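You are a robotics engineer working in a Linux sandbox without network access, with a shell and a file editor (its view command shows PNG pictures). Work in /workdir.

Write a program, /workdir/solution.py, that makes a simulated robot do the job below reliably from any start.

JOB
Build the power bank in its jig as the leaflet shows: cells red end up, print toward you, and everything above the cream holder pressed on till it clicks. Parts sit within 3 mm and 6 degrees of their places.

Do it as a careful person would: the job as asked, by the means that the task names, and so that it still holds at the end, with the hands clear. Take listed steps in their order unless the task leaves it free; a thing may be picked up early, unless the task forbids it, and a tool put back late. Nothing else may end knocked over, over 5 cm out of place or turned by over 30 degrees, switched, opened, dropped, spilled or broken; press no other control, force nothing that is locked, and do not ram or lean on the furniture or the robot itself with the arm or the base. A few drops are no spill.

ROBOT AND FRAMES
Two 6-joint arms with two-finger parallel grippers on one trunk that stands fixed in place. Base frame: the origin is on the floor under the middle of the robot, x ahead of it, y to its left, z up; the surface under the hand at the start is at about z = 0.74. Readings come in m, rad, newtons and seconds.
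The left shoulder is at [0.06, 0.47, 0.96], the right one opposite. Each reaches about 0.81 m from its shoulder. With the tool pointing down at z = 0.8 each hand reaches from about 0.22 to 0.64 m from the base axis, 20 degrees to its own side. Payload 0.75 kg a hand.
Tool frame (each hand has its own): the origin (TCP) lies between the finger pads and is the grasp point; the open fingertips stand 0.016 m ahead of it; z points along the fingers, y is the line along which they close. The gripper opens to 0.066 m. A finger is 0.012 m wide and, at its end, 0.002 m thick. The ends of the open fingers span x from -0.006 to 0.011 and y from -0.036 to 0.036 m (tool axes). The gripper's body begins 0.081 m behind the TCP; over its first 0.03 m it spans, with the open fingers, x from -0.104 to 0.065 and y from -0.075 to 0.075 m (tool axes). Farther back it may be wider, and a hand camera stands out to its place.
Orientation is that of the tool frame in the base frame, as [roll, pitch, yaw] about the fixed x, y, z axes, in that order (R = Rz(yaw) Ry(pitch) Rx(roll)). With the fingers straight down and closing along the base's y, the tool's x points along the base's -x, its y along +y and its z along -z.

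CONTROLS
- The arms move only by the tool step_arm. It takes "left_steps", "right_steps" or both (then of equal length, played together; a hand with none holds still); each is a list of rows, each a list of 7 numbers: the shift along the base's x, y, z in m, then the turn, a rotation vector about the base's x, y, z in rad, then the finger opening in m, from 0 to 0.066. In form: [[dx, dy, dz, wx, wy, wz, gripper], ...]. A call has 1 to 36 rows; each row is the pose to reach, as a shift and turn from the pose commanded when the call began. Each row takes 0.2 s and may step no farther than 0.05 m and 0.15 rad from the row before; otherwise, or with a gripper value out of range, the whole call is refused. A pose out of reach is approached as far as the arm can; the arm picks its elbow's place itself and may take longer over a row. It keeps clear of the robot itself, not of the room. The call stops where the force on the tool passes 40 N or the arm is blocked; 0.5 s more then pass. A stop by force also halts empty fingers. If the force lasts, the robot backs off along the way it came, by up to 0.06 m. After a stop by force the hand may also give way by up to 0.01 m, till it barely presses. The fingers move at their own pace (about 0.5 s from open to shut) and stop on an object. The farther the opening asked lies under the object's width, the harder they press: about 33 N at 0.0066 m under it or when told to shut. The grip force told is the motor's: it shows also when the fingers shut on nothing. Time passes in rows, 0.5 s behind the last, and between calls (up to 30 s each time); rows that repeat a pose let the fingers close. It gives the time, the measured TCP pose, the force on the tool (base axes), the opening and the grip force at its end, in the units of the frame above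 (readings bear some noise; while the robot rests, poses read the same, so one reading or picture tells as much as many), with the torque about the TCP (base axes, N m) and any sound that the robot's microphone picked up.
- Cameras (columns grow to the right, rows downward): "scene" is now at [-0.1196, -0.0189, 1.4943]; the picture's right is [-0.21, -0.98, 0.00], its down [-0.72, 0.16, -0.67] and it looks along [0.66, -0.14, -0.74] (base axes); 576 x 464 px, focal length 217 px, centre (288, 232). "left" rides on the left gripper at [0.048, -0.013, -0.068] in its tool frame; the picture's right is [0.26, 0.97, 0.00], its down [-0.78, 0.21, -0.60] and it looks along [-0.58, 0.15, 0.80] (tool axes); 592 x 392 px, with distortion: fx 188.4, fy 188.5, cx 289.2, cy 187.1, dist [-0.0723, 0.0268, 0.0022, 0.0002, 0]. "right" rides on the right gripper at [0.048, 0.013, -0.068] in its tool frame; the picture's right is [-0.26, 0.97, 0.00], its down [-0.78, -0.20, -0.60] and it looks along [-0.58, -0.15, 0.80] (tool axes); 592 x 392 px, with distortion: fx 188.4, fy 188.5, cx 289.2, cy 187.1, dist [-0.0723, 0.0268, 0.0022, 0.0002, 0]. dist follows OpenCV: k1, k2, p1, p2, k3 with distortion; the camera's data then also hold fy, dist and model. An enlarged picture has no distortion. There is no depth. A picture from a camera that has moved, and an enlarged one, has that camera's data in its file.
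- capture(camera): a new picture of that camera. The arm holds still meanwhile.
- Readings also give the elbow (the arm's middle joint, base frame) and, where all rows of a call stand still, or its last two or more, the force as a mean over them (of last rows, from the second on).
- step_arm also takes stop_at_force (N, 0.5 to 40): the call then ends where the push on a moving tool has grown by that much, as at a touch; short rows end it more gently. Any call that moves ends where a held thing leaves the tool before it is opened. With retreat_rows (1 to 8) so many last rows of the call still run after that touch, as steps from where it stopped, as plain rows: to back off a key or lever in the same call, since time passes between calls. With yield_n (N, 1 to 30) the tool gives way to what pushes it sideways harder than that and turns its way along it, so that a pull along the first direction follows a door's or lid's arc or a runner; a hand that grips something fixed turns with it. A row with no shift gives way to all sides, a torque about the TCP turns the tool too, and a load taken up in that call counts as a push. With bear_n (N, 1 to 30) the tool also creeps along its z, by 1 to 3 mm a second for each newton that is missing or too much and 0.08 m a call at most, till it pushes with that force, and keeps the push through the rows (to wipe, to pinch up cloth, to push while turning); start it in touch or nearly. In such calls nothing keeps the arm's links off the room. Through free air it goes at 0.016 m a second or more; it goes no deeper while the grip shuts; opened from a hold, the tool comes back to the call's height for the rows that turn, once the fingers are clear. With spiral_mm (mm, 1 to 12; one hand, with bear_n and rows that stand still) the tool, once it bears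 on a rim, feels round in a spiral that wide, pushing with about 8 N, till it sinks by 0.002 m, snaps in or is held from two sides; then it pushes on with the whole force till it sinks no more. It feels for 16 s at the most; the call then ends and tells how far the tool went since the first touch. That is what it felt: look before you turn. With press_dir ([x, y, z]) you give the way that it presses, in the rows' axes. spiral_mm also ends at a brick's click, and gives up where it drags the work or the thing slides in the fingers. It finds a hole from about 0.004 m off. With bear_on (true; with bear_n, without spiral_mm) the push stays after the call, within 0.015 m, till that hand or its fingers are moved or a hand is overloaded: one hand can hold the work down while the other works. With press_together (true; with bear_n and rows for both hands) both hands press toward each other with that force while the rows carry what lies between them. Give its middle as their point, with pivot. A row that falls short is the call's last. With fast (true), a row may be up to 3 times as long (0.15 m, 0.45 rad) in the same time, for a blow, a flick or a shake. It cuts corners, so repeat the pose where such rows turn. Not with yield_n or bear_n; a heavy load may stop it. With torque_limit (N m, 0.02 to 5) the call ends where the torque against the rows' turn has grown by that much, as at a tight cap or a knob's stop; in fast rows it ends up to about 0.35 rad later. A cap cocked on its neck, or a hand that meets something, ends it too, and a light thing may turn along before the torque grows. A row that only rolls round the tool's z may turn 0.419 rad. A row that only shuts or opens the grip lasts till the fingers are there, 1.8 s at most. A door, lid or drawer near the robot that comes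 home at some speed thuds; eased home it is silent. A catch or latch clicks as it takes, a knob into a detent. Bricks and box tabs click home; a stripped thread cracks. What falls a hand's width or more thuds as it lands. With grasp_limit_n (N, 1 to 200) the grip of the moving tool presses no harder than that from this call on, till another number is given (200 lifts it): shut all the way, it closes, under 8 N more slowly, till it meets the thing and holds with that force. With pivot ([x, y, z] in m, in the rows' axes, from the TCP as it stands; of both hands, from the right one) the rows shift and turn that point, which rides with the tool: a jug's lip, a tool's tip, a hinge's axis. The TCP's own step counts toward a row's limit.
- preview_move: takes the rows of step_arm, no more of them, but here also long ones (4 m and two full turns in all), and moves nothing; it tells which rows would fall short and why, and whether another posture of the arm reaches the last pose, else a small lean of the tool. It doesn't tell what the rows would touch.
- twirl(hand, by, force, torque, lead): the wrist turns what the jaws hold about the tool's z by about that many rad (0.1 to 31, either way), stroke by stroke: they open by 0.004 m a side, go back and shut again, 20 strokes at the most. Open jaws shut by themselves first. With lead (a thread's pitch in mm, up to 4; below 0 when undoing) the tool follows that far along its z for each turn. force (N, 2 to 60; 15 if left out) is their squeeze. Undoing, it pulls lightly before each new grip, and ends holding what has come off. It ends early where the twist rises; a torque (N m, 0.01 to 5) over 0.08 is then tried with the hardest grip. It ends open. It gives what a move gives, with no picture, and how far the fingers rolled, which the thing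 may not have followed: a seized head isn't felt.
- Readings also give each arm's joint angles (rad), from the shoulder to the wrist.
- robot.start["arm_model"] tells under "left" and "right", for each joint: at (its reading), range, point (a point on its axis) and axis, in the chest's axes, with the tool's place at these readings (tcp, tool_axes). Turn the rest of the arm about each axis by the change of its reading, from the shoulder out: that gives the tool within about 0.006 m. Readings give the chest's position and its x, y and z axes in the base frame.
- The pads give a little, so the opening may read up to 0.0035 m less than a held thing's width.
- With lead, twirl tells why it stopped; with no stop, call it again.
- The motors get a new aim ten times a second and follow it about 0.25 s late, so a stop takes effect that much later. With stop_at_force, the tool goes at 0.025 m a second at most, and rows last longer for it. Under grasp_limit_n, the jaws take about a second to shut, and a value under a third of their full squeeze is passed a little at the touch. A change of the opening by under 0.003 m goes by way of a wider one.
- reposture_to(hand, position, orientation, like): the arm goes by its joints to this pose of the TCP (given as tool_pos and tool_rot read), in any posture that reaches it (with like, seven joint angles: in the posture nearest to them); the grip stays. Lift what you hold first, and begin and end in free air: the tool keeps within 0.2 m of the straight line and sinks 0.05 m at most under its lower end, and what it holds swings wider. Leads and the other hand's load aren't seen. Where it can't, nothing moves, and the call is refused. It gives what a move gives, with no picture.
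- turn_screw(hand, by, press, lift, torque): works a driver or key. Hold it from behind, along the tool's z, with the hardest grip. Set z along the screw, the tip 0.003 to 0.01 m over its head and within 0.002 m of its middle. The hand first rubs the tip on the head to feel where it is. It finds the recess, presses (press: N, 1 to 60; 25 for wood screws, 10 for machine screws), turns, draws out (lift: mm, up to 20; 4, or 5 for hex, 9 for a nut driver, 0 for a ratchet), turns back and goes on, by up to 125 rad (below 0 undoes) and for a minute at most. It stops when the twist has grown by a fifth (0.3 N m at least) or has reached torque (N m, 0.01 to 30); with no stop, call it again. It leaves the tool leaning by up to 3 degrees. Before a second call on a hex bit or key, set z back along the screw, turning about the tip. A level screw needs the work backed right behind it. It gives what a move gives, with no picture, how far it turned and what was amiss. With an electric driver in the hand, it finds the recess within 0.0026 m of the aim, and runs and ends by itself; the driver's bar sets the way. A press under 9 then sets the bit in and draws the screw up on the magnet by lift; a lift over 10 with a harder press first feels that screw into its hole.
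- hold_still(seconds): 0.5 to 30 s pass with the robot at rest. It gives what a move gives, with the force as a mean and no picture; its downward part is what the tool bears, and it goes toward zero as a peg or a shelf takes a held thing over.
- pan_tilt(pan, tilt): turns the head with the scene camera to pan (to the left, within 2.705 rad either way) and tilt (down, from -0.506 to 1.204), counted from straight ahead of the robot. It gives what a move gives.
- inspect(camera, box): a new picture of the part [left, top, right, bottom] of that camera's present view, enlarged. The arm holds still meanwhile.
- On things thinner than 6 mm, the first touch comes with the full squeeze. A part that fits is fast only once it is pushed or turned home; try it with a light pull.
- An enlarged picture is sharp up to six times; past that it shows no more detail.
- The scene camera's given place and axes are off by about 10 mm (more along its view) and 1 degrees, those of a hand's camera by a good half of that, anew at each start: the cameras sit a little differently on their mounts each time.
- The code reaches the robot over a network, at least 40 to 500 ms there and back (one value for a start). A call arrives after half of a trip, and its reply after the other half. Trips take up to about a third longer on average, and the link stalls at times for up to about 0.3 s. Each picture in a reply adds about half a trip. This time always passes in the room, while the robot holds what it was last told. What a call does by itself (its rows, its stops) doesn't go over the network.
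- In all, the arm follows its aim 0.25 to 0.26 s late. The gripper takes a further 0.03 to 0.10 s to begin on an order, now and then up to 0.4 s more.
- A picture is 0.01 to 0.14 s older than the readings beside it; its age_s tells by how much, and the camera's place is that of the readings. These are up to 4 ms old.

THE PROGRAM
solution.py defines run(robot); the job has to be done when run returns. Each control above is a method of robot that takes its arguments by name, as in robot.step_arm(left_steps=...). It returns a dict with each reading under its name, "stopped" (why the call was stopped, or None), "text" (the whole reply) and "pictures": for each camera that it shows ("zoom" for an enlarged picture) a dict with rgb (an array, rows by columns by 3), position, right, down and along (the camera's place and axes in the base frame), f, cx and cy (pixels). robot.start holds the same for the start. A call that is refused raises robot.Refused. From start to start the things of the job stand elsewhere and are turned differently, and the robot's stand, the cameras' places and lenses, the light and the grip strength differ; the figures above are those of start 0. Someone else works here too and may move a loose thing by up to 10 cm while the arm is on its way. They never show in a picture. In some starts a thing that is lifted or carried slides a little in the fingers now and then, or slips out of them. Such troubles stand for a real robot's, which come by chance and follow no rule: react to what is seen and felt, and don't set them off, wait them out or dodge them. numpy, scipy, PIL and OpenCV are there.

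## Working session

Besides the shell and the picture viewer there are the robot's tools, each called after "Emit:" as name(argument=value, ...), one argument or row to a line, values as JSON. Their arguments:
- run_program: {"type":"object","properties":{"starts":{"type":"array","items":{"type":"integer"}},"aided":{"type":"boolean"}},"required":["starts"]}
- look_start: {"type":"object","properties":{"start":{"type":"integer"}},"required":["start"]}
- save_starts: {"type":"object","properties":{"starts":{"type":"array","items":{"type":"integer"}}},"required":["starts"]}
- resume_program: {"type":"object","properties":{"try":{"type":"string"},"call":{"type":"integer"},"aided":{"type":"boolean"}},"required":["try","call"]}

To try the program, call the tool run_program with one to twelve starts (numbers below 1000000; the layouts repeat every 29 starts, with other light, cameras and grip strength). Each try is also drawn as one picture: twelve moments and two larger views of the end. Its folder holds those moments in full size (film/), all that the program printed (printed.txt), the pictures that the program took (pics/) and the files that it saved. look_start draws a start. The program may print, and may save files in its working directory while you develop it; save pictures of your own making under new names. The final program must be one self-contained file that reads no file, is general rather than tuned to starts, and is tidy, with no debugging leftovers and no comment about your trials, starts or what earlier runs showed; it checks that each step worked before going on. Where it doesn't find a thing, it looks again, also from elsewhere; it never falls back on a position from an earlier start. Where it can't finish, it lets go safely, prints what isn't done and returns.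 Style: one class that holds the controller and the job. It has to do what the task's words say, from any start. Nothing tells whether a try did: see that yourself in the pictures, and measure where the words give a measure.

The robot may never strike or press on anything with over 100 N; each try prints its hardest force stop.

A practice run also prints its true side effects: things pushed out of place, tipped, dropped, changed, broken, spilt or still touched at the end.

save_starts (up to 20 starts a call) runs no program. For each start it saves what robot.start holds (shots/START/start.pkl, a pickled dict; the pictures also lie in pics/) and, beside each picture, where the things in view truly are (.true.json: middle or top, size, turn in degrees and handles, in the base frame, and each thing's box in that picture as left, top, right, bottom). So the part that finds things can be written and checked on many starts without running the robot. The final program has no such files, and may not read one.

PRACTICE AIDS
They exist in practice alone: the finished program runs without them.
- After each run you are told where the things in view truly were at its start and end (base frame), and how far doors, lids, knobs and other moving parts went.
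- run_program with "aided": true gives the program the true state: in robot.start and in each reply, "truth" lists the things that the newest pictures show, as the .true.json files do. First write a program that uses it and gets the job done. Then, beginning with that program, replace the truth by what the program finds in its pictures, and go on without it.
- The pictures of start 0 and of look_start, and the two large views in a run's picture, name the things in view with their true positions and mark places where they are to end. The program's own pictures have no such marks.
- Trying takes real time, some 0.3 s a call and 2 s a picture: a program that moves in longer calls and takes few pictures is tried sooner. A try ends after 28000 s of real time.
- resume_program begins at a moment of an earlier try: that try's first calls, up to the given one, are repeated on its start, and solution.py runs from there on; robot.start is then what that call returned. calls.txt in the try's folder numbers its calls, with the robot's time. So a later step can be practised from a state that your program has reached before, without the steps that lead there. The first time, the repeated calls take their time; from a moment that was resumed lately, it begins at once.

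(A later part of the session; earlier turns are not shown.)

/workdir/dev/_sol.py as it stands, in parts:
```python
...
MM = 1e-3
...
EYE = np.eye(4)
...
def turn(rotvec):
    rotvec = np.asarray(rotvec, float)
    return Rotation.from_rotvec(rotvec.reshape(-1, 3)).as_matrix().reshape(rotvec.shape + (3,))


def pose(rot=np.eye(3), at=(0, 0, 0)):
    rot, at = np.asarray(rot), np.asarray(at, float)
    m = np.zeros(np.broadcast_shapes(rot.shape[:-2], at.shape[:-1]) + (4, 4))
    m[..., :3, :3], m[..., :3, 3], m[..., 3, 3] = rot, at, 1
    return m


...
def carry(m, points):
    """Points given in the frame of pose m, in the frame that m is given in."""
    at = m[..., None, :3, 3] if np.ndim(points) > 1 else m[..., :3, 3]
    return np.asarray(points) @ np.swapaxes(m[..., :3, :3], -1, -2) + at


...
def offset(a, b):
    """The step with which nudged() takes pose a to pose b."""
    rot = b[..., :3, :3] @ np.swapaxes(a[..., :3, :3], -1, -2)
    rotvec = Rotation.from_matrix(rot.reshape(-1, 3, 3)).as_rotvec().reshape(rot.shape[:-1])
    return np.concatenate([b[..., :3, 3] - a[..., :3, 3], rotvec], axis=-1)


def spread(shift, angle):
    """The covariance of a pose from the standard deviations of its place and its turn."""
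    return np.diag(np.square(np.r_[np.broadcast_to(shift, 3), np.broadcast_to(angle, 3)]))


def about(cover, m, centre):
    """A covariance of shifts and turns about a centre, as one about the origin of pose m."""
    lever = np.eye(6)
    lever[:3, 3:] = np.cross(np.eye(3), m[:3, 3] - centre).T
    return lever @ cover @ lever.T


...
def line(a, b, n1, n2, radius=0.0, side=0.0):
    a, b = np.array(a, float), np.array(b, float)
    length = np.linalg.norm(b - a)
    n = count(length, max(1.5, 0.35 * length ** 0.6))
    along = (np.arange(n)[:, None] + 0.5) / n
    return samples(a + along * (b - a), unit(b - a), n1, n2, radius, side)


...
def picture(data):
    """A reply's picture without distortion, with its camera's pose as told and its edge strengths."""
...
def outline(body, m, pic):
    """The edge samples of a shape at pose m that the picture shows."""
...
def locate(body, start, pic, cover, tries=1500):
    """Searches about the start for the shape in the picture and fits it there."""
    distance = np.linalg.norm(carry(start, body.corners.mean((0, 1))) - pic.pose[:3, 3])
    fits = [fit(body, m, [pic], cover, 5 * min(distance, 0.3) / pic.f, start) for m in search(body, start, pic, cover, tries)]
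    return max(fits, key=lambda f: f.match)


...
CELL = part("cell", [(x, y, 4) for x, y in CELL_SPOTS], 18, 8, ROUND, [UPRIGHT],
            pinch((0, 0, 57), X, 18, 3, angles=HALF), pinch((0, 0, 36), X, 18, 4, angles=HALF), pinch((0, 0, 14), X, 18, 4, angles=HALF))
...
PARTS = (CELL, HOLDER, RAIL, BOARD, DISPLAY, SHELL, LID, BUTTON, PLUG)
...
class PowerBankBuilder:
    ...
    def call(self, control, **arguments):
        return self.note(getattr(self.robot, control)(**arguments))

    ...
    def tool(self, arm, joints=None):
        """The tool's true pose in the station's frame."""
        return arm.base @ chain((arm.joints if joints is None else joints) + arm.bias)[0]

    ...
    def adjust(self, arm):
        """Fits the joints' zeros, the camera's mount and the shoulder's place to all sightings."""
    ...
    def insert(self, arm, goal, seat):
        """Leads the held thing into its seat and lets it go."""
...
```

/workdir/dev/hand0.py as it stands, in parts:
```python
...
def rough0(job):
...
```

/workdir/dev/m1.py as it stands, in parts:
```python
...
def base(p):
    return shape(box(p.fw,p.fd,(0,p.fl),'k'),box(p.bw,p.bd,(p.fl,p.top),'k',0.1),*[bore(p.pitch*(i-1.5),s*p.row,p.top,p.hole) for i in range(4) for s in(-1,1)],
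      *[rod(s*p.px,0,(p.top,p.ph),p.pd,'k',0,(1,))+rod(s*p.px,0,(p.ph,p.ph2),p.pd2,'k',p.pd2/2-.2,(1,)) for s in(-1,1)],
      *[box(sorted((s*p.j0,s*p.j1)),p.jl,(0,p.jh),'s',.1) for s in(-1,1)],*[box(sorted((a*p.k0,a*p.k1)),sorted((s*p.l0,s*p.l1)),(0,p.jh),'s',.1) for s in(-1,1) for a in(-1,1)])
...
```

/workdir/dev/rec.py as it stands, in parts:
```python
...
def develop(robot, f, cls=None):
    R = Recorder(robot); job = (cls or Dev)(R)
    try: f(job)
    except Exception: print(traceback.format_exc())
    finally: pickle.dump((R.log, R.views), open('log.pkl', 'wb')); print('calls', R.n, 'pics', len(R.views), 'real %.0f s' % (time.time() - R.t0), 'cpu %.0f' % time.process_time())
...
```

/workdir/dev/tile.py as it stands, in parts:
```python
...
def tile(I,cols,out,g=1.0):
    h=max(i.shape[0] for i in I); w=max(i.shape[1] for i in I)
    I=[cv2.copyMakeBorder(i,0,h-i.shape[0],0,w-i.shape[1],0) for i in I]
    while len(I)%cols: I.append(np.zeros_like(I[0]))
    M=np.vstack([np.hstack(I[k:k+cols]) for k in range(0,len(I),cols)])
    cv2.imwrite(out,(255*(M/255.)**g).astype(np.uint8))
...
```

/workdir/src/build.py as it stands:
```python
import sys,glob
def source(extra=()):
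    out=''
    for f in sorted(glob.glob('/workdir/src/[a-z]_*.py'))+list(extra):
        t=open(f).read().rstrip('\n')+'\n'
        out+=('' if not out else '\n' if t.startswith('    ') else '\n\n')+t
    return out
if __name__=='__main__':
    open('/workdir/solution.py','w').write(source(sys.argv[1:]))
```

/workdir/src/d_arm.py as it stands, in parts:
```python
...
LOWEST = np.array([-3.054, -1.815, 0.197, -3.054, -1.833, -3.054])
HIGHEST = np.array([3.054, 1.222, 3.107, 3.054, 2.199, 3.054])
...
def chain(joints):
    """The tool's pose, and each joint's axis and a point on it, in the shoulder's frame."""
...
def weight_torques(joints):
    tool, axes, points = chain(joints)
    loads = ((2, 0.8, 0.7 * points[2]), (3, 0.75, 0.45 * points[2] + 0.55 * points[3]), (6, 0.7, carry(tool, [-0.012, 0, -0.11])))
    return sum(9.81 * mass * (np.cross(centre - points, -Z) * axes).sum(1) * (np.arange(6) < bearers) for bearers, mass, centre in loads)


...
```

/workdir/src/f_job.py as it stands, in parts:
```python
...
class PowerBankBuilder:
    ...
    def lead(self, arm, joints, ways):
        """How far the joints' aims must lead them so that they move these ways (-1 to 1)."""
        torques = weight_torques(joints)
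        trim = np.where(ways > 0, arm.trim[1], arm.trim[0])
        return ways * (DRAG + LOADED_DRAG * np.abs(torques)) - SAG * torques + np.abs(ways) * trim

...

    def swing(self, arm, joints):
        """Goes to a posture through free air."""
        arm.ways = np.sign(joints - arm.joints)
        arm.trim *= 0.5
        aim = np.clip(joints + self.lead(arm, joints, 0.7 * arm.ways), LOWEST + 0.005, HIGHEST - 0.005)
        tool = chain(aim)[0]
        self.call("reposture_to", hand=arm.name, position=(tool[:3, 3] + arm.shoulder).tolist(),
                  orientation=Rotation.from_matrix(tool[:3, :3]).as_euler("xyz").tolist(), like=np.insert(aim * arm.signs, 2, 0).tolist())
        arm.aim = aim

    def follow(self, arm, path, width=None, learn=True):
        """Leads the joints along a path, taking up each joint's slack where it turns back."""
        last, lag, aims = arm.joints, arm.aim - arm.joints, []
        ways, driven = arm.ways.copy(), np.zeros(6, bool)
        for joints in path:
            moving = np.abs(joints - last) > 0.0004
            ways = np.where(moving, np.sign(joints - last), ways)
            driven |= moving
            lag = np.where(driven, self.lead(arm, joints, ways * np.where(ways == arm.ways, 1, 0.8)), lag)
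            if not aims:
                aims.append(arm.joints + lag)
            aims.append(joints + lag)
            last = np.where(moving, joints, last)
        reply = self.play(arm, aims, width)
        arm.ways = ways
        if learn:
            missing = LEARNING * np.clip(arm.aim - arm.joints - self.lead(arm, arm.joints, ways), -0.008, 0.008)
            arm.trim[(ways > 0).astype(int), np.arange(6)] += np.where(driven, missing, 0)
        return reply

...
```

```bash
cd /workdir/dev; for f in rec.py hand0.py x4.py sol.py an.py p1.py p2.py tile.py; do echo "#### $f"; cat $f; done; ls ../runs/015_start0; tail -30 ../runs/015_start0/printed.txt; tail -25 ../runs/015_start0/calls.txt | cut -c1-250
```

```text
#### rec.py
# ---- development recorder (never part of the final file)
import pickle, time, traceback, os, copy
np.set_printoptions(linewidth=220, suppress=True, precision=3)
KIND = {p.name: p for p in PARTS}
class Recorder:
    def __init__(s, robot):
        s.r = robot; s.start = robot.start; s.Refused = robot.Refused; s.log = []; s.n = 0; s.npic = 0; s.job = None; s.t0 = time.time(); s.views = []
    def __getattr__(s, name):
        def f(**kw):
            try: r = getattr(s.r, name)(**kw)
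            except s.Refused as e:
                s.n += 1; s.log.append(dict(call=name, kw=kw, n=s.n, refused=str(e))); print('REFUSED', name, str(e)[:200]); raise
            s.n += 1
            e = {k: v for k, v in r.items() if k != 'pictures'}; e.update(call=name, kw=kw, n=s.n); s.log.append(e); s.last = r
            if r.get('stopped'): print('  STOPPED', s.n, r['stopped'])
            return r
        return f
def save_view(job, pic, arm):
    n = job.robot.n
    cv2.imwrite('v%04d.png' % n, pic.rgb[..., ::-1])
    job.robot.views.append(dict(n=n, f=pic.f, centre=pic.centre, pose=pic.pose.copy(), blockers=pic.blockers, arm=arm.name if arm else None,
        tools={a.name: job.tool(a) for a in job.arms}, openings={a.name: a.opening for a in job.arms}))
    pic.n = n
def checkpoint(job, name=None):
    state = {k: v for k, v in job.__dict__.items() if k != 'robot'}
    for t in job.things: t.part = t.part.name
    pickle.dump(state, open('state_%04d.pkl' % job.robot.n, 'wb'))
    for t in job.things: t.part = KIND[t.part]
    print('checkpoint', job.robot.n, name or '', 'real %.0f s' % (time.time() - job.robot.t0))
def restore(job, path):
    job.__dict__.update(pickle.load(open(path, 'rb'))); job.robot.n = int(path[-8:-4])
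    for t in job.things: t.part = KIND[t.part]
    job.note(job.robot.start)
class Dev(PowerBankBuilder):
    def look(self, arm, points=None):
        pic = super().look(arm, points); save_view(self, pic, arm); return pic
def develop(robot, f, cls=None):
    R = Recorder(robot); job = (cls or Dev)(R)
    try: f(job)
    except Exception: print(traceback.format_exc())
    finally: pickle.dump((R.log, R.views), open('log.pkl', 'wb')); print('calls', R.n, 'pics', len(R.views), 'real %.0f s' % (time.time() - R.t0), 'cpu %.0f' % time.process_time())
def tl(az, tilt, roll=0):
    """tool rotation: z tilted from straight down toward azimuth az (station frame); roll 0 = camera on the inner side"""
    return turn(Z * az * DEG) @ turn(Y * (180 - tilt) * DEG) @ turn(Z * roll * DEG)
def at_pad(rot, p): return pose(rot, np.array(p) * MM - rot @ PAD)
def goto(job, arm, T):
    S = job.postures(arm, T); S = S[leeway(S) > 0.02]
    if not len(S): raise Snag('no ik %s' % T[:3, 3])
    job.swing(arm, S[np.abs(S - arm.joints).sum(1).argmin()])
def miss(job, arm, T): return ((carry(job.tool(arm), PAD) - carry(T, PAD)) * 1e3).round(2), (offset(T, job.tool(arm))[3:] * 1e3).round(0)
#### hand0.py
def new_thing(part, m): return Record(part=part, pose=m, mishaps=0, seated=False)
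def rough0(job):
    def at(part, x, y, z, yaw, rest=UPRIGHT):
        m = job.room @ pose(turn(Z * yaw * DEG), (x, y, z)) @ rest
        return new_thing(part, m @ pose(at=-part.middle))
    T = [at(CELL, *c, 0) for c in ((.448,.295,.7805),(.448,.243,.7805),(.448,.191,.7805),(.374,.163,.7725),(.546,.315,.7805),(.513,.243,.7805),(.513,.191,.7805),(.513,.139,.7805))]
    T += [at(HOLDER,.653,.305,.762,123), at(RAIL,.599,.088,.7605,-146), at(RAIL,.41,.046,.754,97,ON_FRONT), at(BOARD,.5,.022,.7605,-90), at(DISPLAY,.501,-.138,.756,88),
          at(SHELL,.594,-.244,.792,44), at(LID,.376,-.318,.755,83), at(BUTTON,.453,-.2,.755,0), at(PLUG,.575,-.335,.758,0), at(PLUG,.535,.07,.758,0), at(PLUG,.33,-.17,.7445,0,ON_FRONT)]
    return T
#### x4.py
def exp(job):
    restore(job, '/workdir/runs/010_start0/state_0046.pkl')
    for arm in job.arms: arm.home = arm.base
    job.things = rough0(job)
    for t in job.things: t.doubt = spread([3 * MM, 3 * MM, 1.5 * MM], [.03, .03, .08])
    for i, k in ((3, 0), (7, 1)):
        thing, seat = job.things[i], CELL.seats[k]; print('cell', k)
        arm, goal = job.fetch(thing, seat)
        job.insert(arm, goal, seat); job.inspect_seat(thing, seat); thing.seated = True
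        for arm in job.arms: arm.base = arm.home
        checkpoint(job)
def run(robot): develop(robot, exp)
#### sol.py
import sys; sys.path.insert(0,'/workdir/src')
import build
open('/workdir/dev/_sol.py','w').write(build.source())
from _sol import *
import _sol
#### an.py
from sol import *
import pickle
np.set_printoptions(linewidth=220,suppress=True,precision=1)
def track(run,h='right'):
    L,V=pickle.load(open('/workdir/runs/%s/log.pkl'%run,'rb')); s=1 if h=='right' else -1; sg=np.array([s,1,1,s,1,s]); sh=np.array([.06,-.47*s,.96]); cmd=None; out=[]
    for e in L:
        if h+'_tool_pos' not in e: continue
        T=pose(Rotation.from_euler('xyz',e[h+'_tool_rot']).as_matrix(),e[h+'_tool_pos']-sh); cnt=np.array(e[h+'_joint angles'])[READ]*sg; q=joints_for(T,cnt,.08e-3,.002)
        rows=None
        if e['call']=='reposture_to' and e['kw']['hand']==h: cmd=pose(Rotation.from_euler('xyz',e['kw']['orientation']).as_matrix(),e['kw']['position']-sh)
        if h+'_steps' in e['kw'] and cmd is not None:
            rows=nudged(cmd,np.array(e['kw'][h+'_steps'])[:,:6]); cmd=rows[-1]
        if e.get('stopped'): cmd=T
        if cmd is None: continue
        def ik(M): S=joint_solutions(M); return S[np.abs(S-q).sum(1).argmin()]
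        f=np.r_[e.get(h+'_mean force',e[h+'_force']),e[h+'_torque']]
        out.append(Record(n=e['n'],call=e['call'],t=e['time_s'],q=q,cnt=cnt,c=ik(cmd),rows=None if rows is None else np.array([ik(r) for r in rows]),tau=jacobian(q).T@f,e=e,T=T))
    return out
if __name__=='__main__':
    O=[o for o in track('010_start0') if o.n>46]; q0=O[2].q
    for o in O[1:26]+O[50:66]:
        if o is O[50]: q0=o.q
        print(o.n,'%.1f'%o.t,0 if o.rows is None else len(o.rows),'c',(o.c-q0)*1e3,'q',(o.q-q0)*1e3,'c-q',(o.c-o.q)*1e3,'tau',o.tau.round(1))
#### p1.py
from sol import *
import pickle,time
np.set_printoptions(linewidth=220,suppress=True,precision=2)
exec(open('hand0.py').read())
job=PowerBankBuilder.__new__(PowerBankBuilder); job.__dict__.update(pickle.loads(open('../runs/010_start0/state_0046.pkl','rb').read()))
job.things=rough0(job)
def desc(job,arm,T):
    S=job.postures(arm,T); z=T[:3,2]
    return 'tilt %.0f az %.0f camup %.2f lee %.2f'%(np.degrees(np.arccos(-z[2])),np.degrees(np.arctan2(z[1],z[0])),T[2,0],leeway(S).max())
n={}
for th in list(job.things):
    k=n.get(th.part.name,0); n[th.part.name]=k+1; seat=th.part.seats[k]
    t=time.time(); ch=job.chart(th,seat); pk=job.best_pick(th,ch)
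    print(th.part.name,k,'%.1fs'%(time.time()-t))
    for step in range(3):
        if not np.isfinite(pk.cost): print('   no pick'); break
        arm=pk.arm; print('   pick',arm.name,'%.1f'%pk.cost,carry(pk.grasp,PAD)*1e3,pk.width,round(pk.opening,4),desc(job,arm,th.pose@pk.grasp))
        arm.held,arm.grasp,arm.grip_width=th,pk.grasp,pk.width
        while True:
            mv=job.best_move(arm,ch); arm.held=None
            if mv.action!='pass': print('   ',mv.action,'%.1f'%mv.cost,desc(job,arm,mv.goal@arm.grasp),mv.goal[2,:3]); break
            print('    pass %.1f'%mv.cost,carry(mv.grasp,PAD)*1e3,mv.width,'z.z %.2f'%(mv.grasp[:3,2]@arm.grasp[:3,2])); arm=job.other(arm); arm.held,arm.grasp,arm.grip_width=th,mv.grasp,mv.width
        th.pose=mv.goal
        if mv.action=='seat': break
        pk=job.best_pick(th,ch)
    th.pose=seat
#### p2.py
exec(open('p1.py').read().split('n={}')[0])
R=job.arms[0]; print(R.base[:3,3],R.bias,job.arms[1].base[:3,3])
n={}
for th in list(job.things):
    k=n.get(th.part.name,0); n[th.part.name]=k+1; seat=th.part.seats[k]; p=th.part
    c=job.seat_costs(R,p,seat,p.grasps,p.widths,job.obstacles(th))+p.costs
    if p is not CELL or k in(0,7):
      print(p.name,k,np.isfinite(c).sum())
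      for f in np.argsort(c.ravel())[:3]:
        t,i=np.unravel_index(f,c.shape); T=seat@p.turns[t]@p.grasps[i]
        if np.isfinite(c[t,i]):
            S=job.postures(R,T); q=S[leeway(S).argmax()]
            print('  %.1f'%c[t,i],carry(T,PAD)*1e3,round(p.widths[i]*1e3,1),desc(job,R,T),q,'gap',hand_gaps(np.array([T,shifted(T,p.release*Z)]),p.widths[i]+2*SPARES[0],job.obstacles(th))*1e3)
    th.pose=seat
#### tile.py
import cv2,numpy as np,sys,glob
def tile(I,cols,out,g=1.0):
    h=max(i.shape[0] for i in I); w=max(i.shape[1] for i in I)
    I=[cv2.copyMakeBorder(i,0,h-i.shape[0],0,w-i.shape[1],0) for i in I]
    while len(I)%cols: I.append(np.zeros_like(I[0]))
    M=np.vstack([np.hstack(I[k:k+cols]) for k in range(0,len(I),cols)])
    cv2.imwrite(out,(255*(M/255.)**g).astype(np.uint8))
if __name__=='__main__':
    run,cols,g,rot=sys.argv[1],int(sys.argv[2]),float(sys.argv[3]),int(sys.argv[4]); I=[]
    for n in sys.argv[5:]:
        f=glob.glob('/workdir/runs/%s/pics/%03d_*.png'%(run,int(n)))[0]; i=cv2.imread(f)
        if rot: i=i[::-1,::-1].copy()
        cv2.putText(i,n,(4,16),0,.55,(0,255,255),1); I.append(i)
    tile(I,cols,'/workdir/pics/a.png',g)
calls.txt
film
film.png
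log.pkl
pics
printed.txt
solution.py
v0050.png
v0052.png
v0062.png
    job.insert(arm, goal, seat); job.inspect_seat(thing, seat); thing.seated = True
    ~~~~~~~~~~^^^^^^^^^^^^^^^^^
  File "solution.py", line 1299, in insert
    self.come_to(arm, tool_at(part.entry + HOVER), tool_at(part.release / 2))
    ~~~~~~~~~~~~^^^^^^^^^^^^^^^^^^^^^^^^^^^^^^^^^^^^^^^^^^^^^^^^^^^^^^^^^^^^^
  File "solution.py", line 1119, in come_to
    self.travel(arm, joints[costs.argmin()])
    ~~~~~~~~~~~^^^^^^^^^^^^^^^^^^^^^^^^^^^^^
  File "solution.py", line 864, in travel
    self.swing(arm, joints)
    ~~~~~~~~~~^^^^^^^^^^^^^
  File "solution.py", line 751, in swing
    self.call("reposture_to", hand=arm.name, position=(tool[:3, 3] + arm.shoulder).tolist(),
    ~~~~~~~~~^^^^^^^^^^^^^^^^^^^^^^^^^^^^^^^^^^^^^^^^^^^^^^^^^^^^^^^^^^^^^^^^^^^^^^^^^^^^^^^
              orientation=Rotation.from_matrix(tool[:3, :3]).as_euler("xyz").tolist(), like=np.insert(aim * arm.signs, 2, 0).tolist())
              ^^^^^^^^^^^^^^^^^^^^^^^^^^^^^^^^^^^^^^^^^^^^^^^^^^^^^^^^^^^^^^^^^^^^^^^^^^^^^^^^^^^^^^^^^^^^^^^^^^^^^^^^^^^^^^^^^^^^^^^^
  File "solution.py", line 707, in call
    return self.note(getattr(self.robot, control)(**arguments))
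                     ~~~~~~~~~~~~~~~~~~~~~~~~~~~~^^^^^^^^^^^^^
  File "solution.py", line 1387, in f
    try: r = getattr(s.r, name)(**kw)
             ~~~~~~~~~~~~~~~~~~^^^^^^
           ~~~~~~~~~~~~^^
Refused: it found no way there; nothing moved

calls 64 pics 3 real 40 s cpu 8
39 58.7 s inspect
40 60.9 s reposture_to
41 61.0 s inspect
42 63.8 s reposture_to
43 63.8 s inspect
44 67.3 s reposture_to
45 67.3 s inspect
46 71.2 s reposture_to
47 79.0 s step_arm
48 80.8 s reposture_to
49 82.7 s reposture_to
50 82.7 s inspect
51 84.6 s step_arm
52 84.7 s inspect
53 85.7 s step_arm
54 86.7 s step_arm
55 88.5 s step_arm
56 89.5 s step_arm
57 90.5 s step_arm
58 91.4 s step_arm
59 92.4 s step_arm
60 93.3 s step_arm
61 95.3 s step_arm
62 95.4 s inspect
63 96.6 s reposture_to
```

View /workdir/runs/010_start0/v0004.png

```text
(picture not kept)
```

```bash
cd /workdir/dev; export OMP_NUM_THREADS=1; head -20 ../runs/015_start0/printed.txt; cat > q.py <<'E'
from sol import *
import pickle
np.set_printoptions(linewidth=220,suppress=True,precision=3)
L,V=pickle.load(open('../runs/015_start0/log.pkl','rb'))
for e in L:
    if e['call']=='reposture_to': print(e['n'],{k:(np.array(v) if isinstance(v,list) else v) for k,v in e['kw'].items()}, e.get('right_joint angles'), e.get('left_joint angles'))
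print(L[-2]['text'])
from tile import tile
tile([cv2.imread('../runs/015_start0/v%04d.png'%n) for n in (50,52,62)],3,'/workdir/pics/a.png')
E
python3 q.py
```

```text
cell 0
  pick right 1.7 [ 1.837  1.837 55.5  ] 0.018000000000000002
   50 far 0.46/89 [-15.9  -1.   -0.4] [ 27.  54. -96.] sd [0.5 0.4 1.1] [ 4.  7. 55.]
   52 near 0.44/178 [-2.6  1.8  0.1] [27. 24. 69.] sd [0.2 0.1 0.5] [ 5.  4. 52.]
   59 at  [0.3 0.2 0.2] [-5.  1. -2.] 
   opening 16.6 for 18.0
   62 in hand 0.83/74 [ 1.9 -0.2 -1.4] [  9. -73.   2.] sd [0.2 0.1 0.3] [ 3.  3. 36.]
  move right seat 3.4
REFUSED reposture_to it found no way there; nothing moved
Traceback (most recent call last):
  File "solution.py", line 1416, in develop
    try: f(job)
         ~^^^^^
  File "solution.py", line 1449, in exp
    job.insert(arm, goal, seat); job.inspect_seat(thing, seat); thing.seated = True
    ~~~~~~~~~~^^^^^^^^^^^^^^^^^
  File "solution.py", line 1299, in insert
    self.come_to(arm, tool_at(part.entry + HOVER), tool_at(part.release / 2))
    ~~~~~~~~~~~~^^^^^^^^^^^^^^^^^^^^^^^^^^^^^^^^^^^^^^^^^^^^^^^^^^^^^^^^^^^^^
  File "solution.py", line 1119, in come_to
48 {'hand': 'right', 'position': array([ 0.553, -0.326,  1.073]), 'orientation': array([-2.198, -0.265, -1.835]), 'like': array([ 0.561,  0.18 ,  0.   ,  1.585, -0.978,  1.003, -0.484])} [0.557, 0.185, 0.0, 1.604, -0.965, 1.004, -0.48] [0.152, -0.447, 0.0, 1.747, 0.0, 1.602, -0.002]
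49 {'hand': 'right', 'position': array([0.325, 0.129, 0.838]), 'orientation': array([ 3.105, -1.082,  0.874]), 'like': array([ 1.269,  0.817,  0.   ,  1.441, -1.943,  0.412, -0.972])} [1.271, 0.824, 0.0, 1.461, -1.946, 0.41, -0.967] [0.152, -0.447, 0.0, 1.747, 0.002, 1.602, -0.002]
63 {'hand': 'right', 'position': array([0.347, 0.167, 0.937]), 'orientation': array([-2.959, -1.263,  0.639]), 'like': array([ 1.261,  0.78 ,  0.   ,  1.256, -1.871,  0.43 , -1.048])} [1.262, 0.822, 0.0, 1.257, -1.866, 0.428, -1.054] [0.15, -0.449, 0.0, 1.744, 0.002, 1.604, -0.002]
64 {'hand': 'right', 'position': array([ 0.631, -0.026,  0.929]), 'orientation': array([ 2.888, -1.201,  1.318]), 'like': array([ 0.534,  0.898,  0.   ,  1.016, -1.688, -0.481, -1.73 ])} None None
time_s: 96.6
left_tool_pos: [0.3171, 0.4309, 1.1439]
left_tool_rot: [-3.14, 0.244, 2.992]
left_force: [0.8, -0.6, 0.4]
left_torque: [0.04, -0.06, -0.05]
left_gripper_width: 0.066
left_grip_force: 0.1
left_joint angles: [0.15, -0.449, 0.0, 1.744, 0.002, 1.604, -0.002]
left_elbow: [-0.0171, 0.4803, 1.2548]
right_tool_pos: [0.3468, 0.1658, 0.9077]
right_tool_rot: [-3.027, -1.223, 0.705]
right_force: [3.4, 9.4, -4.5]
right_torque: [-0.01, 0.0, -0.01]
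right_gripper_width: 0.0166
right_grip_force: 32.6
right_joint angles: [1.262, 0.822, 0.0, 1.257, -1.866, 0.428, -1.054]
right_elbow: [0.1412, -0.2221, 1.1228]
chest position: [0.0001, 0.0001, 0.96]
chest axes: [[1.0, 0.0, 0.0], [0.0, 1.0, 0.0], [0.0, 0.0, 1.0]]
head pan, tilt: [-0.213, 0.831]
```

View /workdir/pics/a.png

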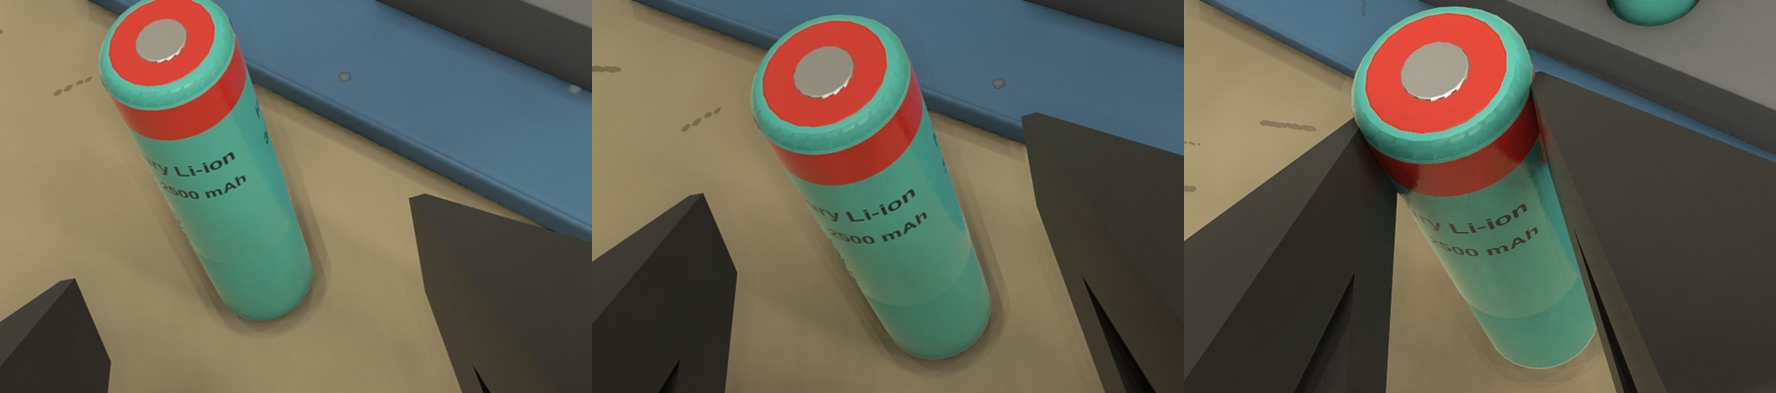

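```bash
cd /workdir/dev; export OMP_NUM_THREADS=1; cat > vw.py <<'E'
from sol import *
import pickle
from tile import tile
np.set_printoptions(linewidth=220,suppress=True,precision=2)
KIND={p.name:p for p in PARTS}
def load(run):
    L,V=pickle.load(open('/workdir/runs/%s/log.pkl'%run,'rb')); return L,{v['n']:dict(v,run=run) for v in V}
def view(v):
    rgb=cv2.imread('/workdir/runs/%s/v%04d.png'%(v['run'],v['n']))[...,::-1]; m=v['pose']
    p=picture(dict(rgb=rgb,f=v['f'],cx=v['centre'][0],cy=v['centre'][1],right=m[:3,0],down=m[:3,1],along=m[:3,2],position=m[:3,3])); p.blockers=v['blockers']; return p
def draw(pic,*bodies,gamma=1.0,scale=1):
    im=(255*(pic.rgb[...,::-1]/255.)**gamma).astype(np.uint8); im=cv2.resize(im,None,fx=scale,fy=scale,interpolation=cv2.INTER_CUBIC)
    cols=[(0,255,255),(255,0,255),(0,255,0),(255,255,0),(0,128,255)]
    for k,(b,m) in enumerate(bodies):
        o=outline(b,m,pic)
        for p,n in zip(o.pixels,o.normals):
            t=np.array([n[1],-n[0]])*1.5; p=(p+.5)*scale-.5
            cv2.line(im,tuple(((p-t)*16).astype(int)),tuple(((p+t)*16).astype(int)),cols[k%5],1,cv2.LINE_AA,4)
    return im
def job_from(path):
    job=PowerBankBuilder.__new__(PowerBankBuilder); job.__dict__.update(pickle.load(open('/workdir/runs/'+path,'rb')))
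    for t in job.things: t.part=KIND[t.part]
    return job
E
cat > q.py <<'E'
from vw import *
exec(open('hand0.py').read())
job=job_from('010_start0/state_0046.pkl'); print(job.room, [ (a.bias*1e3, a.base[:3,3]) for a in job.arms])
L,V=load('015_start0'); T=rough0(job)[3]; I=[]
print(T.pose[:3,3])
for n in (50,52):
    p=view(V[n]); 
    f=locate(CELL.shape,T.pose,p,about(spread([3*MM,3*MM,1.5*MM],[.03,.03,.08]),T.pose,carry(T.pose,CELL.middle)),3000)
    g=locate(CELL.shape,T.pose,p,about(spread([10*MM,10*MM,3*MM],[.03,.03,.08]),T.pose,carry(T.pose,CELL.middle)),6000)
    print(f.match,offset(T.pose,f.pose)*1e3,g.match,offset(T.pose,g.pose)*1e3)
    I.append(draw(p,(CELL.shape,f.pose),(CELL.shape,g.pose)))
tile(I,2,'/workdir/pics/a.png')
for a in job.arms:
    r=job.adjust(a); n=len(a.sightings)
    for q,st,w in a.sightings:
        cam=job.tool(a,q)@a.eye; d=offset(EYE,cam@st); print(a.name,q,d*1e3,weight_torques(q))
E
python3 q.py
```

```text
[[ 0.   -1.    0.   -0.05]
 [ 1.    0.    0.   -0.63]
 [ 0.    0.    1.   -0.75]
 [ 0.    0.    0.    1.  ]] [(array([-1.85, -0.48,  3.97, 45.15, 17.49, -0.32]), array([ 0.41, -0.56,  0.21])), (array([  2.62,  -1.32,  -5.3 , -29.9 , -33.01,  19.59]), array([-0.54, -0.57,  0.21]))]
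[-0.21 -0.25 -0.01]
0.45627527439072574 [-15.87  -0.98  -0.37  27.36  53.56 -95.84] 0.8692145508984621 [-17.27   0.12   2.51  10.03  19.72 -19.08]
0.34685800639677095 [-8.34 -4.69 -1.26 23.12 20.84 24.68] 0.8504144227870104 [-17.27  -0.04   2.39  11.73  18.22 -12.48]
right [ 1.12  0.29  1.78  2.47 -1.19 -2.55] [-0.26  0.55 -0.16 -0.78  1.75 -1.34] [ 0.    5.78  2.94  0.33  0.06 -0.05]
right [ 0.88  0.9   0.58 -0.43  1.46 -0.1 ] [ 0.04  0.02  0.42 -1.09 -1.99 -0.48] [ 0.    8.81  3.46  0.24  0.19 -0.04]
right [ 0.89  0.08  2.18 -0.92  0.3   2.12] [-0.05  0.05 -0.28 -1.03  0.24  2.16] [0.   4.57 2.92 0.17 0.13 0.04]
right [0.64 0.15 2.17 1.52 0.34 0.59] [0.03 0.22 0.43 2.79 2.17 1.13] [ 0.    4.84  2.79 -0.1  -0.07  0.04]
right [ 0.8   0.81  0.69  2.77 -1.31  0.63] [-0.39 -0.28 -0.4   0.3   0.31  0.26] [ 0.    8.51  3.4   0.18 -0.13  0.01]
right [ 0.78  0.69  0.89  2.84 -1.63 -1.43] [ 0.57 -0.12 -0.08 -0.6   1.29 -0.9 ] [ 0.    7.91  3.22  0.26  0.05 -0.  ]
right [ 0.51  0.47  1.47  0.56  0.82 -2.17] [ 0.05 -0.05  0.21  0.88 -2.35 -0.68] [ 0.    7.01  3.27 -0.29  0.13 -0.04]
right [ 0.5   0.24  2.03 -1.75 -0.27 -1.1 ] [ 0.16 -0.13  0.21  0.89 -1.22 -0.12] [ 0.    5.42  2.87 -0.14  0.05 -0.03]
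left [-0.17  0.13  1.79  2.79 -1.16  2.78] [-0.25  0.77 -0.39 -1.56 -0.56  0.42] [ 0.    5.14  3.2   0.15 -0.1  -0.03]
left [-0.53  0.85  0.63 -0.04  1.5   0.04] [ 0.33 -0.07 -0.4   0.6   1.28 -0.96] [ 0.    8.65  3.44  0.03  0.18 -0.  ]
left [-0.95  0.09  2.3  -1.59 -0.41 -0.57] [-0.25 -0.75  1.15  1.16 -3.04 -2.62] [ 0.    4.25  2.57 -0.21  0.22 -0.06]
left [-1.04  0.19  1.92  0.63  0.62 -2.45] [ 0.16  0.32  0.65 -0.25 -0.31  0.97] [ 0.    5.32  3.07 -0.25  0.11 -0.05]
left [-0.23  0.87  0.73 -0.56  1.37 -2.57] [ 0.   -0.17  0.65  0.51 -0.94 -1.14] [0.   8.59 3.31 0.29 0.03 0.03]
left [-0.16  0.15  1.82 -0.45  0.97 -1.13] [-0.1  -0.25  0.44 -1.41 -0.03  0.06] [ 0.    5.24  3.17  0.13  0.12 -0.03]
left [-0.66  0.23  1.88 -0.15  0.47  1.41] [ 0.18 -0.53 -0.17  0.6   1.76 -0.91] [0.   5.62 3.16 0.1  0.33 0.04]
left [-0.4   0.21  2.04  2.12 -0.27  0.24] [-0.33  0.44 -0.43  0.57 -0.03  2.57] [ 0.    5.3   2.89  0.15 -0.08  0.05]
```

View /workdir/pics/a.png

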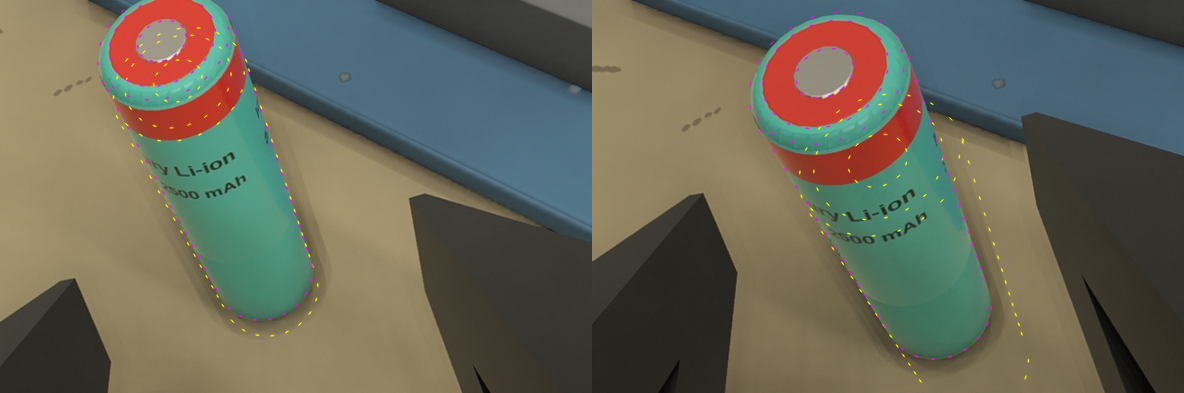

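```bash
cd /workdir/dev; export OMP_NUM_THREADS=1; python3 - <<'E'
import re
s=open('rec.py').read()
s=s.replace("    except Exception: print(traceback.format_exc())","    except Exception as e: print('EXC', repr(e)[:300], ' <- '.join('%s:%d' % (fr.name, fr.lineno) for fr in traceback.extract_tb(e.__traceback__)[::-1][:8]))")
open('rec.py','w').write(s)
s=open('hand0.py').read()
s=s.replace("m = job.room @ pose","m = pose(turn(Z * np.pi / 2), (-0.065, -0.6225, -0.748)) @ pose")
open('hand0.py','w').write(s)
E
cat > x5.py <<'E'
def exp(job):
    R = job.robot; arm = job.arms[0]
    q0 = arm.joints.copy(); q1 = np.array([0.534, 0.898, 1.016, -1.688, -0.481, -1.73])
    def go(q, tag, like=True):
        tool = chain(q)[0]
        kw = dict(like=np.insert(q * arm.signs, 2, 0).tolist()) if like else {}
        try:
            r = job.call("reposture_to", hand=arm.name, position=(tool[:3, 3] + arm.shoulder).tolist(), orientation=Rotation.from_matrix(tool[:3, :3]).as_euler("xyz").tolist(), **kw)
            print(tag, 'ok', q, arm.joints, tool[:3, 3] + arm.shoulder, r['time_s']); return True
        except R.Refused as e: print(tag, 'refused', tool[:3, 3] + arm.shoulder); return False
    back = np.array([1.261, 0.78, 1.256, -1.871, 0.43, -1.048])
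    for tag, d in (('same', 0), ('up1', [0, -.03, 0, 0, 0, 0]), ('up2', [0, -.06, 0, 0, 0, 0]), ('up3', [0, -.12, 0, 0, 0, 0]), ('up4', [0, -.25, 0, 0, 0, 0])):
        if go(q1 + d, tag):
            for k in (.1, .05, 0, -.02, -.04): go(q1 + [0, -k, 0, 0, 0, 0], 'down %s' % k) if k > -.01 else None
            break
def run(robot): develop(robot, exp)
E
cd ../src; python3 build.py ../dev/rec.py ../dev/hand0.py ../dev/x5.py
```

```text
(no output)
```

Emit:
resume_program(
  try="015_start0",
  call=63,
)

```text
start 0: the program ran to its end; ended at 97 s after 5 calls; force stops 0; side effects: bank cell is still touched; picture: runs/016_start0/film.png
truly, at the start (base frame, m): teal battery cell middle [0.448, 0.295, 0.78], turned 90.0 degrees; teal battery cell middle [0.448, 0.243, 0.78], turned 130.0 degrees; teal battery cell middle [0.448, 0.191, 0.78], turned 170.0 degrees; teal battery cell middle [0.374, 0.163, 0.772], turned 9.0 degrees; teal battery cell middle [0.546, 0.315, 0.78], turned -15.0 degrees; teal battery cell middle [0.513, 0.243, 0.78], turned -70.0 degrees; teal battery cell middle [0.513, 0.191, 0.78], turned -30.0 degrees; teal battery cell middle [0.513, 0.139, 0.78], turned 10.0 degrees; cream cell holder middle [0.653, 0.305, 0.762], turned 123.0 degrees; red contact rail middle [0.599, 0.088, 0.76], turned -146.0 degrees; red contact rail middle [0.41, 0.046, 0.754], turned 97.0 degrees; green charge board middle [0.5, 0.022, 0.76], turned -90.0 degrees; white charge display middle [0.501, -0.138, 0.756], turned 88.0 degrees; grey case shell middle [0.594, -0.244, 0.792], turned 44.0 degrees; black case lid middle [0.376, -0.318, 0.755], turned 83.0 degrees; orange button cap middle [0.453, -0.2, 0.755], turned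 -141.0 degrees
truly, at the end (base frame, m): teal battery cell middle [0.448, 0.295, 0.78], turned 90.0 degrees; teal battery cell middle [0.448, 0.243, 0.78], turned 130.0 degrees; teal battery cell middle [0.448, 0.191, 0.78], turned 170.0 degrees; teal battery cell middle [0.375, 0.169, 0.881], turned 10.0 degrees; teal battery cell middle [0.546, 0.315, 0.78], turned -15.0 degrees; teal battery cell middle [0.513, 0.243, 0.78], turned -70.0 degrees; teal battery cell middle [0.513, 0.191, 0.78], turned -30.0 degrees; teal battery cell middle [0.513, 0.139, 0.78], turned 10.0 degrees; cream cell holder middle [0.653, 0.305, 0.762], turned 123.0 degrees; red contact rail middle [0.599, 0.088, 0.76], turned -146.0 degrees; red contact rail middle [0.41, 0.046, 0.754], turned 97.0 degrees; green charge board middle [0.5, 0.022, 0.76], turned -90.0 degrees; grey case shell middle [0.594, -0.244, 0.792], turned 44.0 degrees; black case lid middle [0.376, -0.318, 0.755], turned 83.0 degrees; white dust plug middle [0.322, -0.164, 0.75], turned 111.0 degrees; white dust plug middle [0.526, 0.089, 0.758], turned 172.0 degrees
REFUSED reposture_to it found no way there; nothing moved
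same refused [ 0.631 -0.026  0.93 ]
REFUSED reposture_to it found no way there; nothing moved
up1 refused [ 0.631 -0.026  0.951]
REFUSED reposture_to it found no way there; nothing moved
up2 refused [ 0.631 -0.026  0.973]
REFUSED reposture_to it found no way there; nothing moved
up3 refused [ 0.629 -0.027  1.016]
REFUSED reposture_to it found no way there; nothing moved
up4 refused [ 0.618 -0.033  1.108]
calls 5 pics 0 real 2 s cpu 1
```

```bash
cd /workdir/dev; export OMP_NUM_THREADS=1; python3 - <<'E'
s=open('x5.py').read()
i=s.index("    for tag, d in"); j=s.index("def run")
s=s[:i]+'''    print(R.preview_move(right_steps=[np.r_[offset(chain(back)[0], chain(q1)[0]), 0].tolist()])['text'])
    for k in (.9, .8, .7, .6, .5, .4, .3, .2, .1, .02):
        if go(back + k * (q1 - back), 'part %s' % k): break
    go(q1, 'rest'); go(q1, 'nolike', False)
'''+s[j:]
open('x5.py','w').write(s)
E
cd ../src; python3 build.py ../dev/rec.py ../dev/hand0.py ../dev/x5.py
```

```text
(no output)
```

Emit:
resume_program(
  try="015_start0",
  call=63,
)

```text
start 0: the program ran to its end; ended at 100 s after 7 calls; force stops 0; side effects: bank cell is still touched; picture: runs/017_start0/film.png
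truly, at the start (base frame, m): teal battery cell middle [0.448, 0.295, 0.78], turned 90.0 degrees; teal battery cell middle [0.448, 0.243, 0.78], turned 130.0 degrees; teal battery cell middle [0.448, 0.191, 0.78], turned 170.0 degrees; teal battery cell middle [0.374, 0.163, 0.772], turned 9.0 degrees; teal battery cell middle [0.546, 0.315, 0.78], turned -15.0 degrees; teal battery cell middle [0.513, 0.243, 0.78], turned -70.0 degrees; teal battery cell middle [0.513, 0.191, 0.78], turned -30.0 degrees; teal battery cell middle [0.513, 0.139, 0.78], turned 10.0 degrees; cream cell holder middle [0.653, 0.305, 0.762], turned 123.0 degrees; red contact rail middle [0.599, 0.088, 0.76], turned -146.0 degrees; red contact rail middle [0.41, 0.046, 0.754], turned 97.0 degrees; green charge board middle [0.5, 0.022, 0.76], turned -90.0 degrees; white charge display middle [0.501, -0.138, 0.756], turned 88.0 degrees; grey case shell middle [0.594, -0.244, 0.792], turned 44.0 degrees; black case lid middle [0.376, -0.318, 0.755], turned 83.0 degrees; orange button cap middle [0.453, -0.2, 0.755], turned -141.0 degrees
truly, at the end (base frame, m): teal battery cell middle [0.448, 0.295, 0.78], turned 90.0 degrees; teal battery cell middle [0.448, 0.243, 0.78], turned 130.0 degrees; teal battery cell middle [0.448, 0.191, 0.78], turned 170.0 degrees; teal battery cell middle [0.653, -0.023, 0.891], turned 25.0 degrees; teal battery cell middle [0.546, 0.315, 0.78], turned -15.0 degrees; teal battery cell middle [0.513, 0.243, 0.78], turned -70.0 degrees; teal battery cell middle [0.513, 0.191, 0.78], turned -30.0 degrees; teal battery cell middle [0.513, 0.139, 0.78], turned 10.0 degrees; cream cell holder middle [0.653, 0.305, 0.762], turned 123.0 degrees; red contact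 rail middle [0.599, 0.088, 0.76], turned -146.0 degrees; red contact rail middle [0.41, 0.046, 0.754], turned 97.0 degrees; green charge board middle [0.5, 0.022, 0.76], turned -90.0 degrees; white charge display middle [0.501, -0.138, 0.756], turned 88.0 degrees; grey case shell middle [0.594, -0.244, 0.792], turned 44.0 degrees; black case lid middle [0.376, -0.318, 0.755], turned 83.0 degrees; white dust plug middle [0.322, -0.164, 0.75], turned 111.0 degrees
right hand would fall short: row 1 (row 1: joint 4 at its end (1 is at the shoulder); short by 0.192 m and 0.192 rad; another posture of the arm reaches the last pose)
REFUSED reposture_to it found no way there; nothing moved
part 0.9 refused [0.609 0.003 0.925]
REFUSED reposture_to it found no way there; nothing moved
part 0.8 refused [0.586 0.03  0.922]
REFUSED reposture_to it found no way there; nothing moved
part 0.7 refused [0.561 0.054 0.92 ]
part 0.6 ok [ 0.825  0.851  1.112 -1.761 -0.117 -1.457] [ 0.821  0.863  1.13  -1.777 -0.112 -1.438] [0.534 0.077 0.919] 97.9
rest ok [ 0.534  0.898  1.016 -1.688 -0.481 -1.73 ] [ 0.527  0.908  1.038 -1.7   -0.469 -1.719] [ 0.631 -0.026  0.93 ] 99.1
nolike ok [ 0.534  0.898  1.016 -1.688 -0.481 -1.73 ] [ 0.532  0.911  1.035 -1.695 -0.478 -1.728] [ 0.631 -0.026  0.93 ] 99.8
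calls 7 pics 0 real 5 s cpu 1
```

```bash
cd /workdir/src; export OMP_NUM_THREADS=1; python3 - <<'E'
s=open('f_job.py').read()
i=s.index("    def swing("); j=s.index("    def follow(")
s=s[:i]+'''    def swing(self, arm, joints, splits=2):
        """Goes to a posture through free air, in shorter swings if the robot refuses a long one."""
        ways = np.sign(joints - arm.joints)
        aim = np.clip(joints + self.lead(arm, joints, 0.7 * ways), LOWEST + 0.005, HIGHEST - 0.005)
        tool = chain(aim)[0]
        try:
            self.call("reposture_to", hand=arm.name, position=(tool[:3, 3] + arm.shoulder).tolist(),
                      orientation=Rotation.from_matrix(tool[:3, :3]).as_euler("xyz").tolist(), like=np.insert(aim * arm.signs, 2, 0).tolist())
            arm.aim, arm.ways = aim, ways
            arm.trim *= 0.5
        except self.robot.Refused:
            if splits:
                for stop in ((arm.joints + joints) / 2, joints):
                    self.swing(arm, stop, splits - 1)
            else:
                rows = int(np.abs(joints - arm.joints).sum() / 0.06) + 2
                self.follow(arm, np.linspace(arm.joints, joints, min(rows, 35))[1:], learn=False)

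'''+s[j:]
open('f_job.py','w').write(s)
E
python3 build.py ../dev/rec.py ../dev/hand0.py ../dev/x4.py
```

```text
(no output)
```

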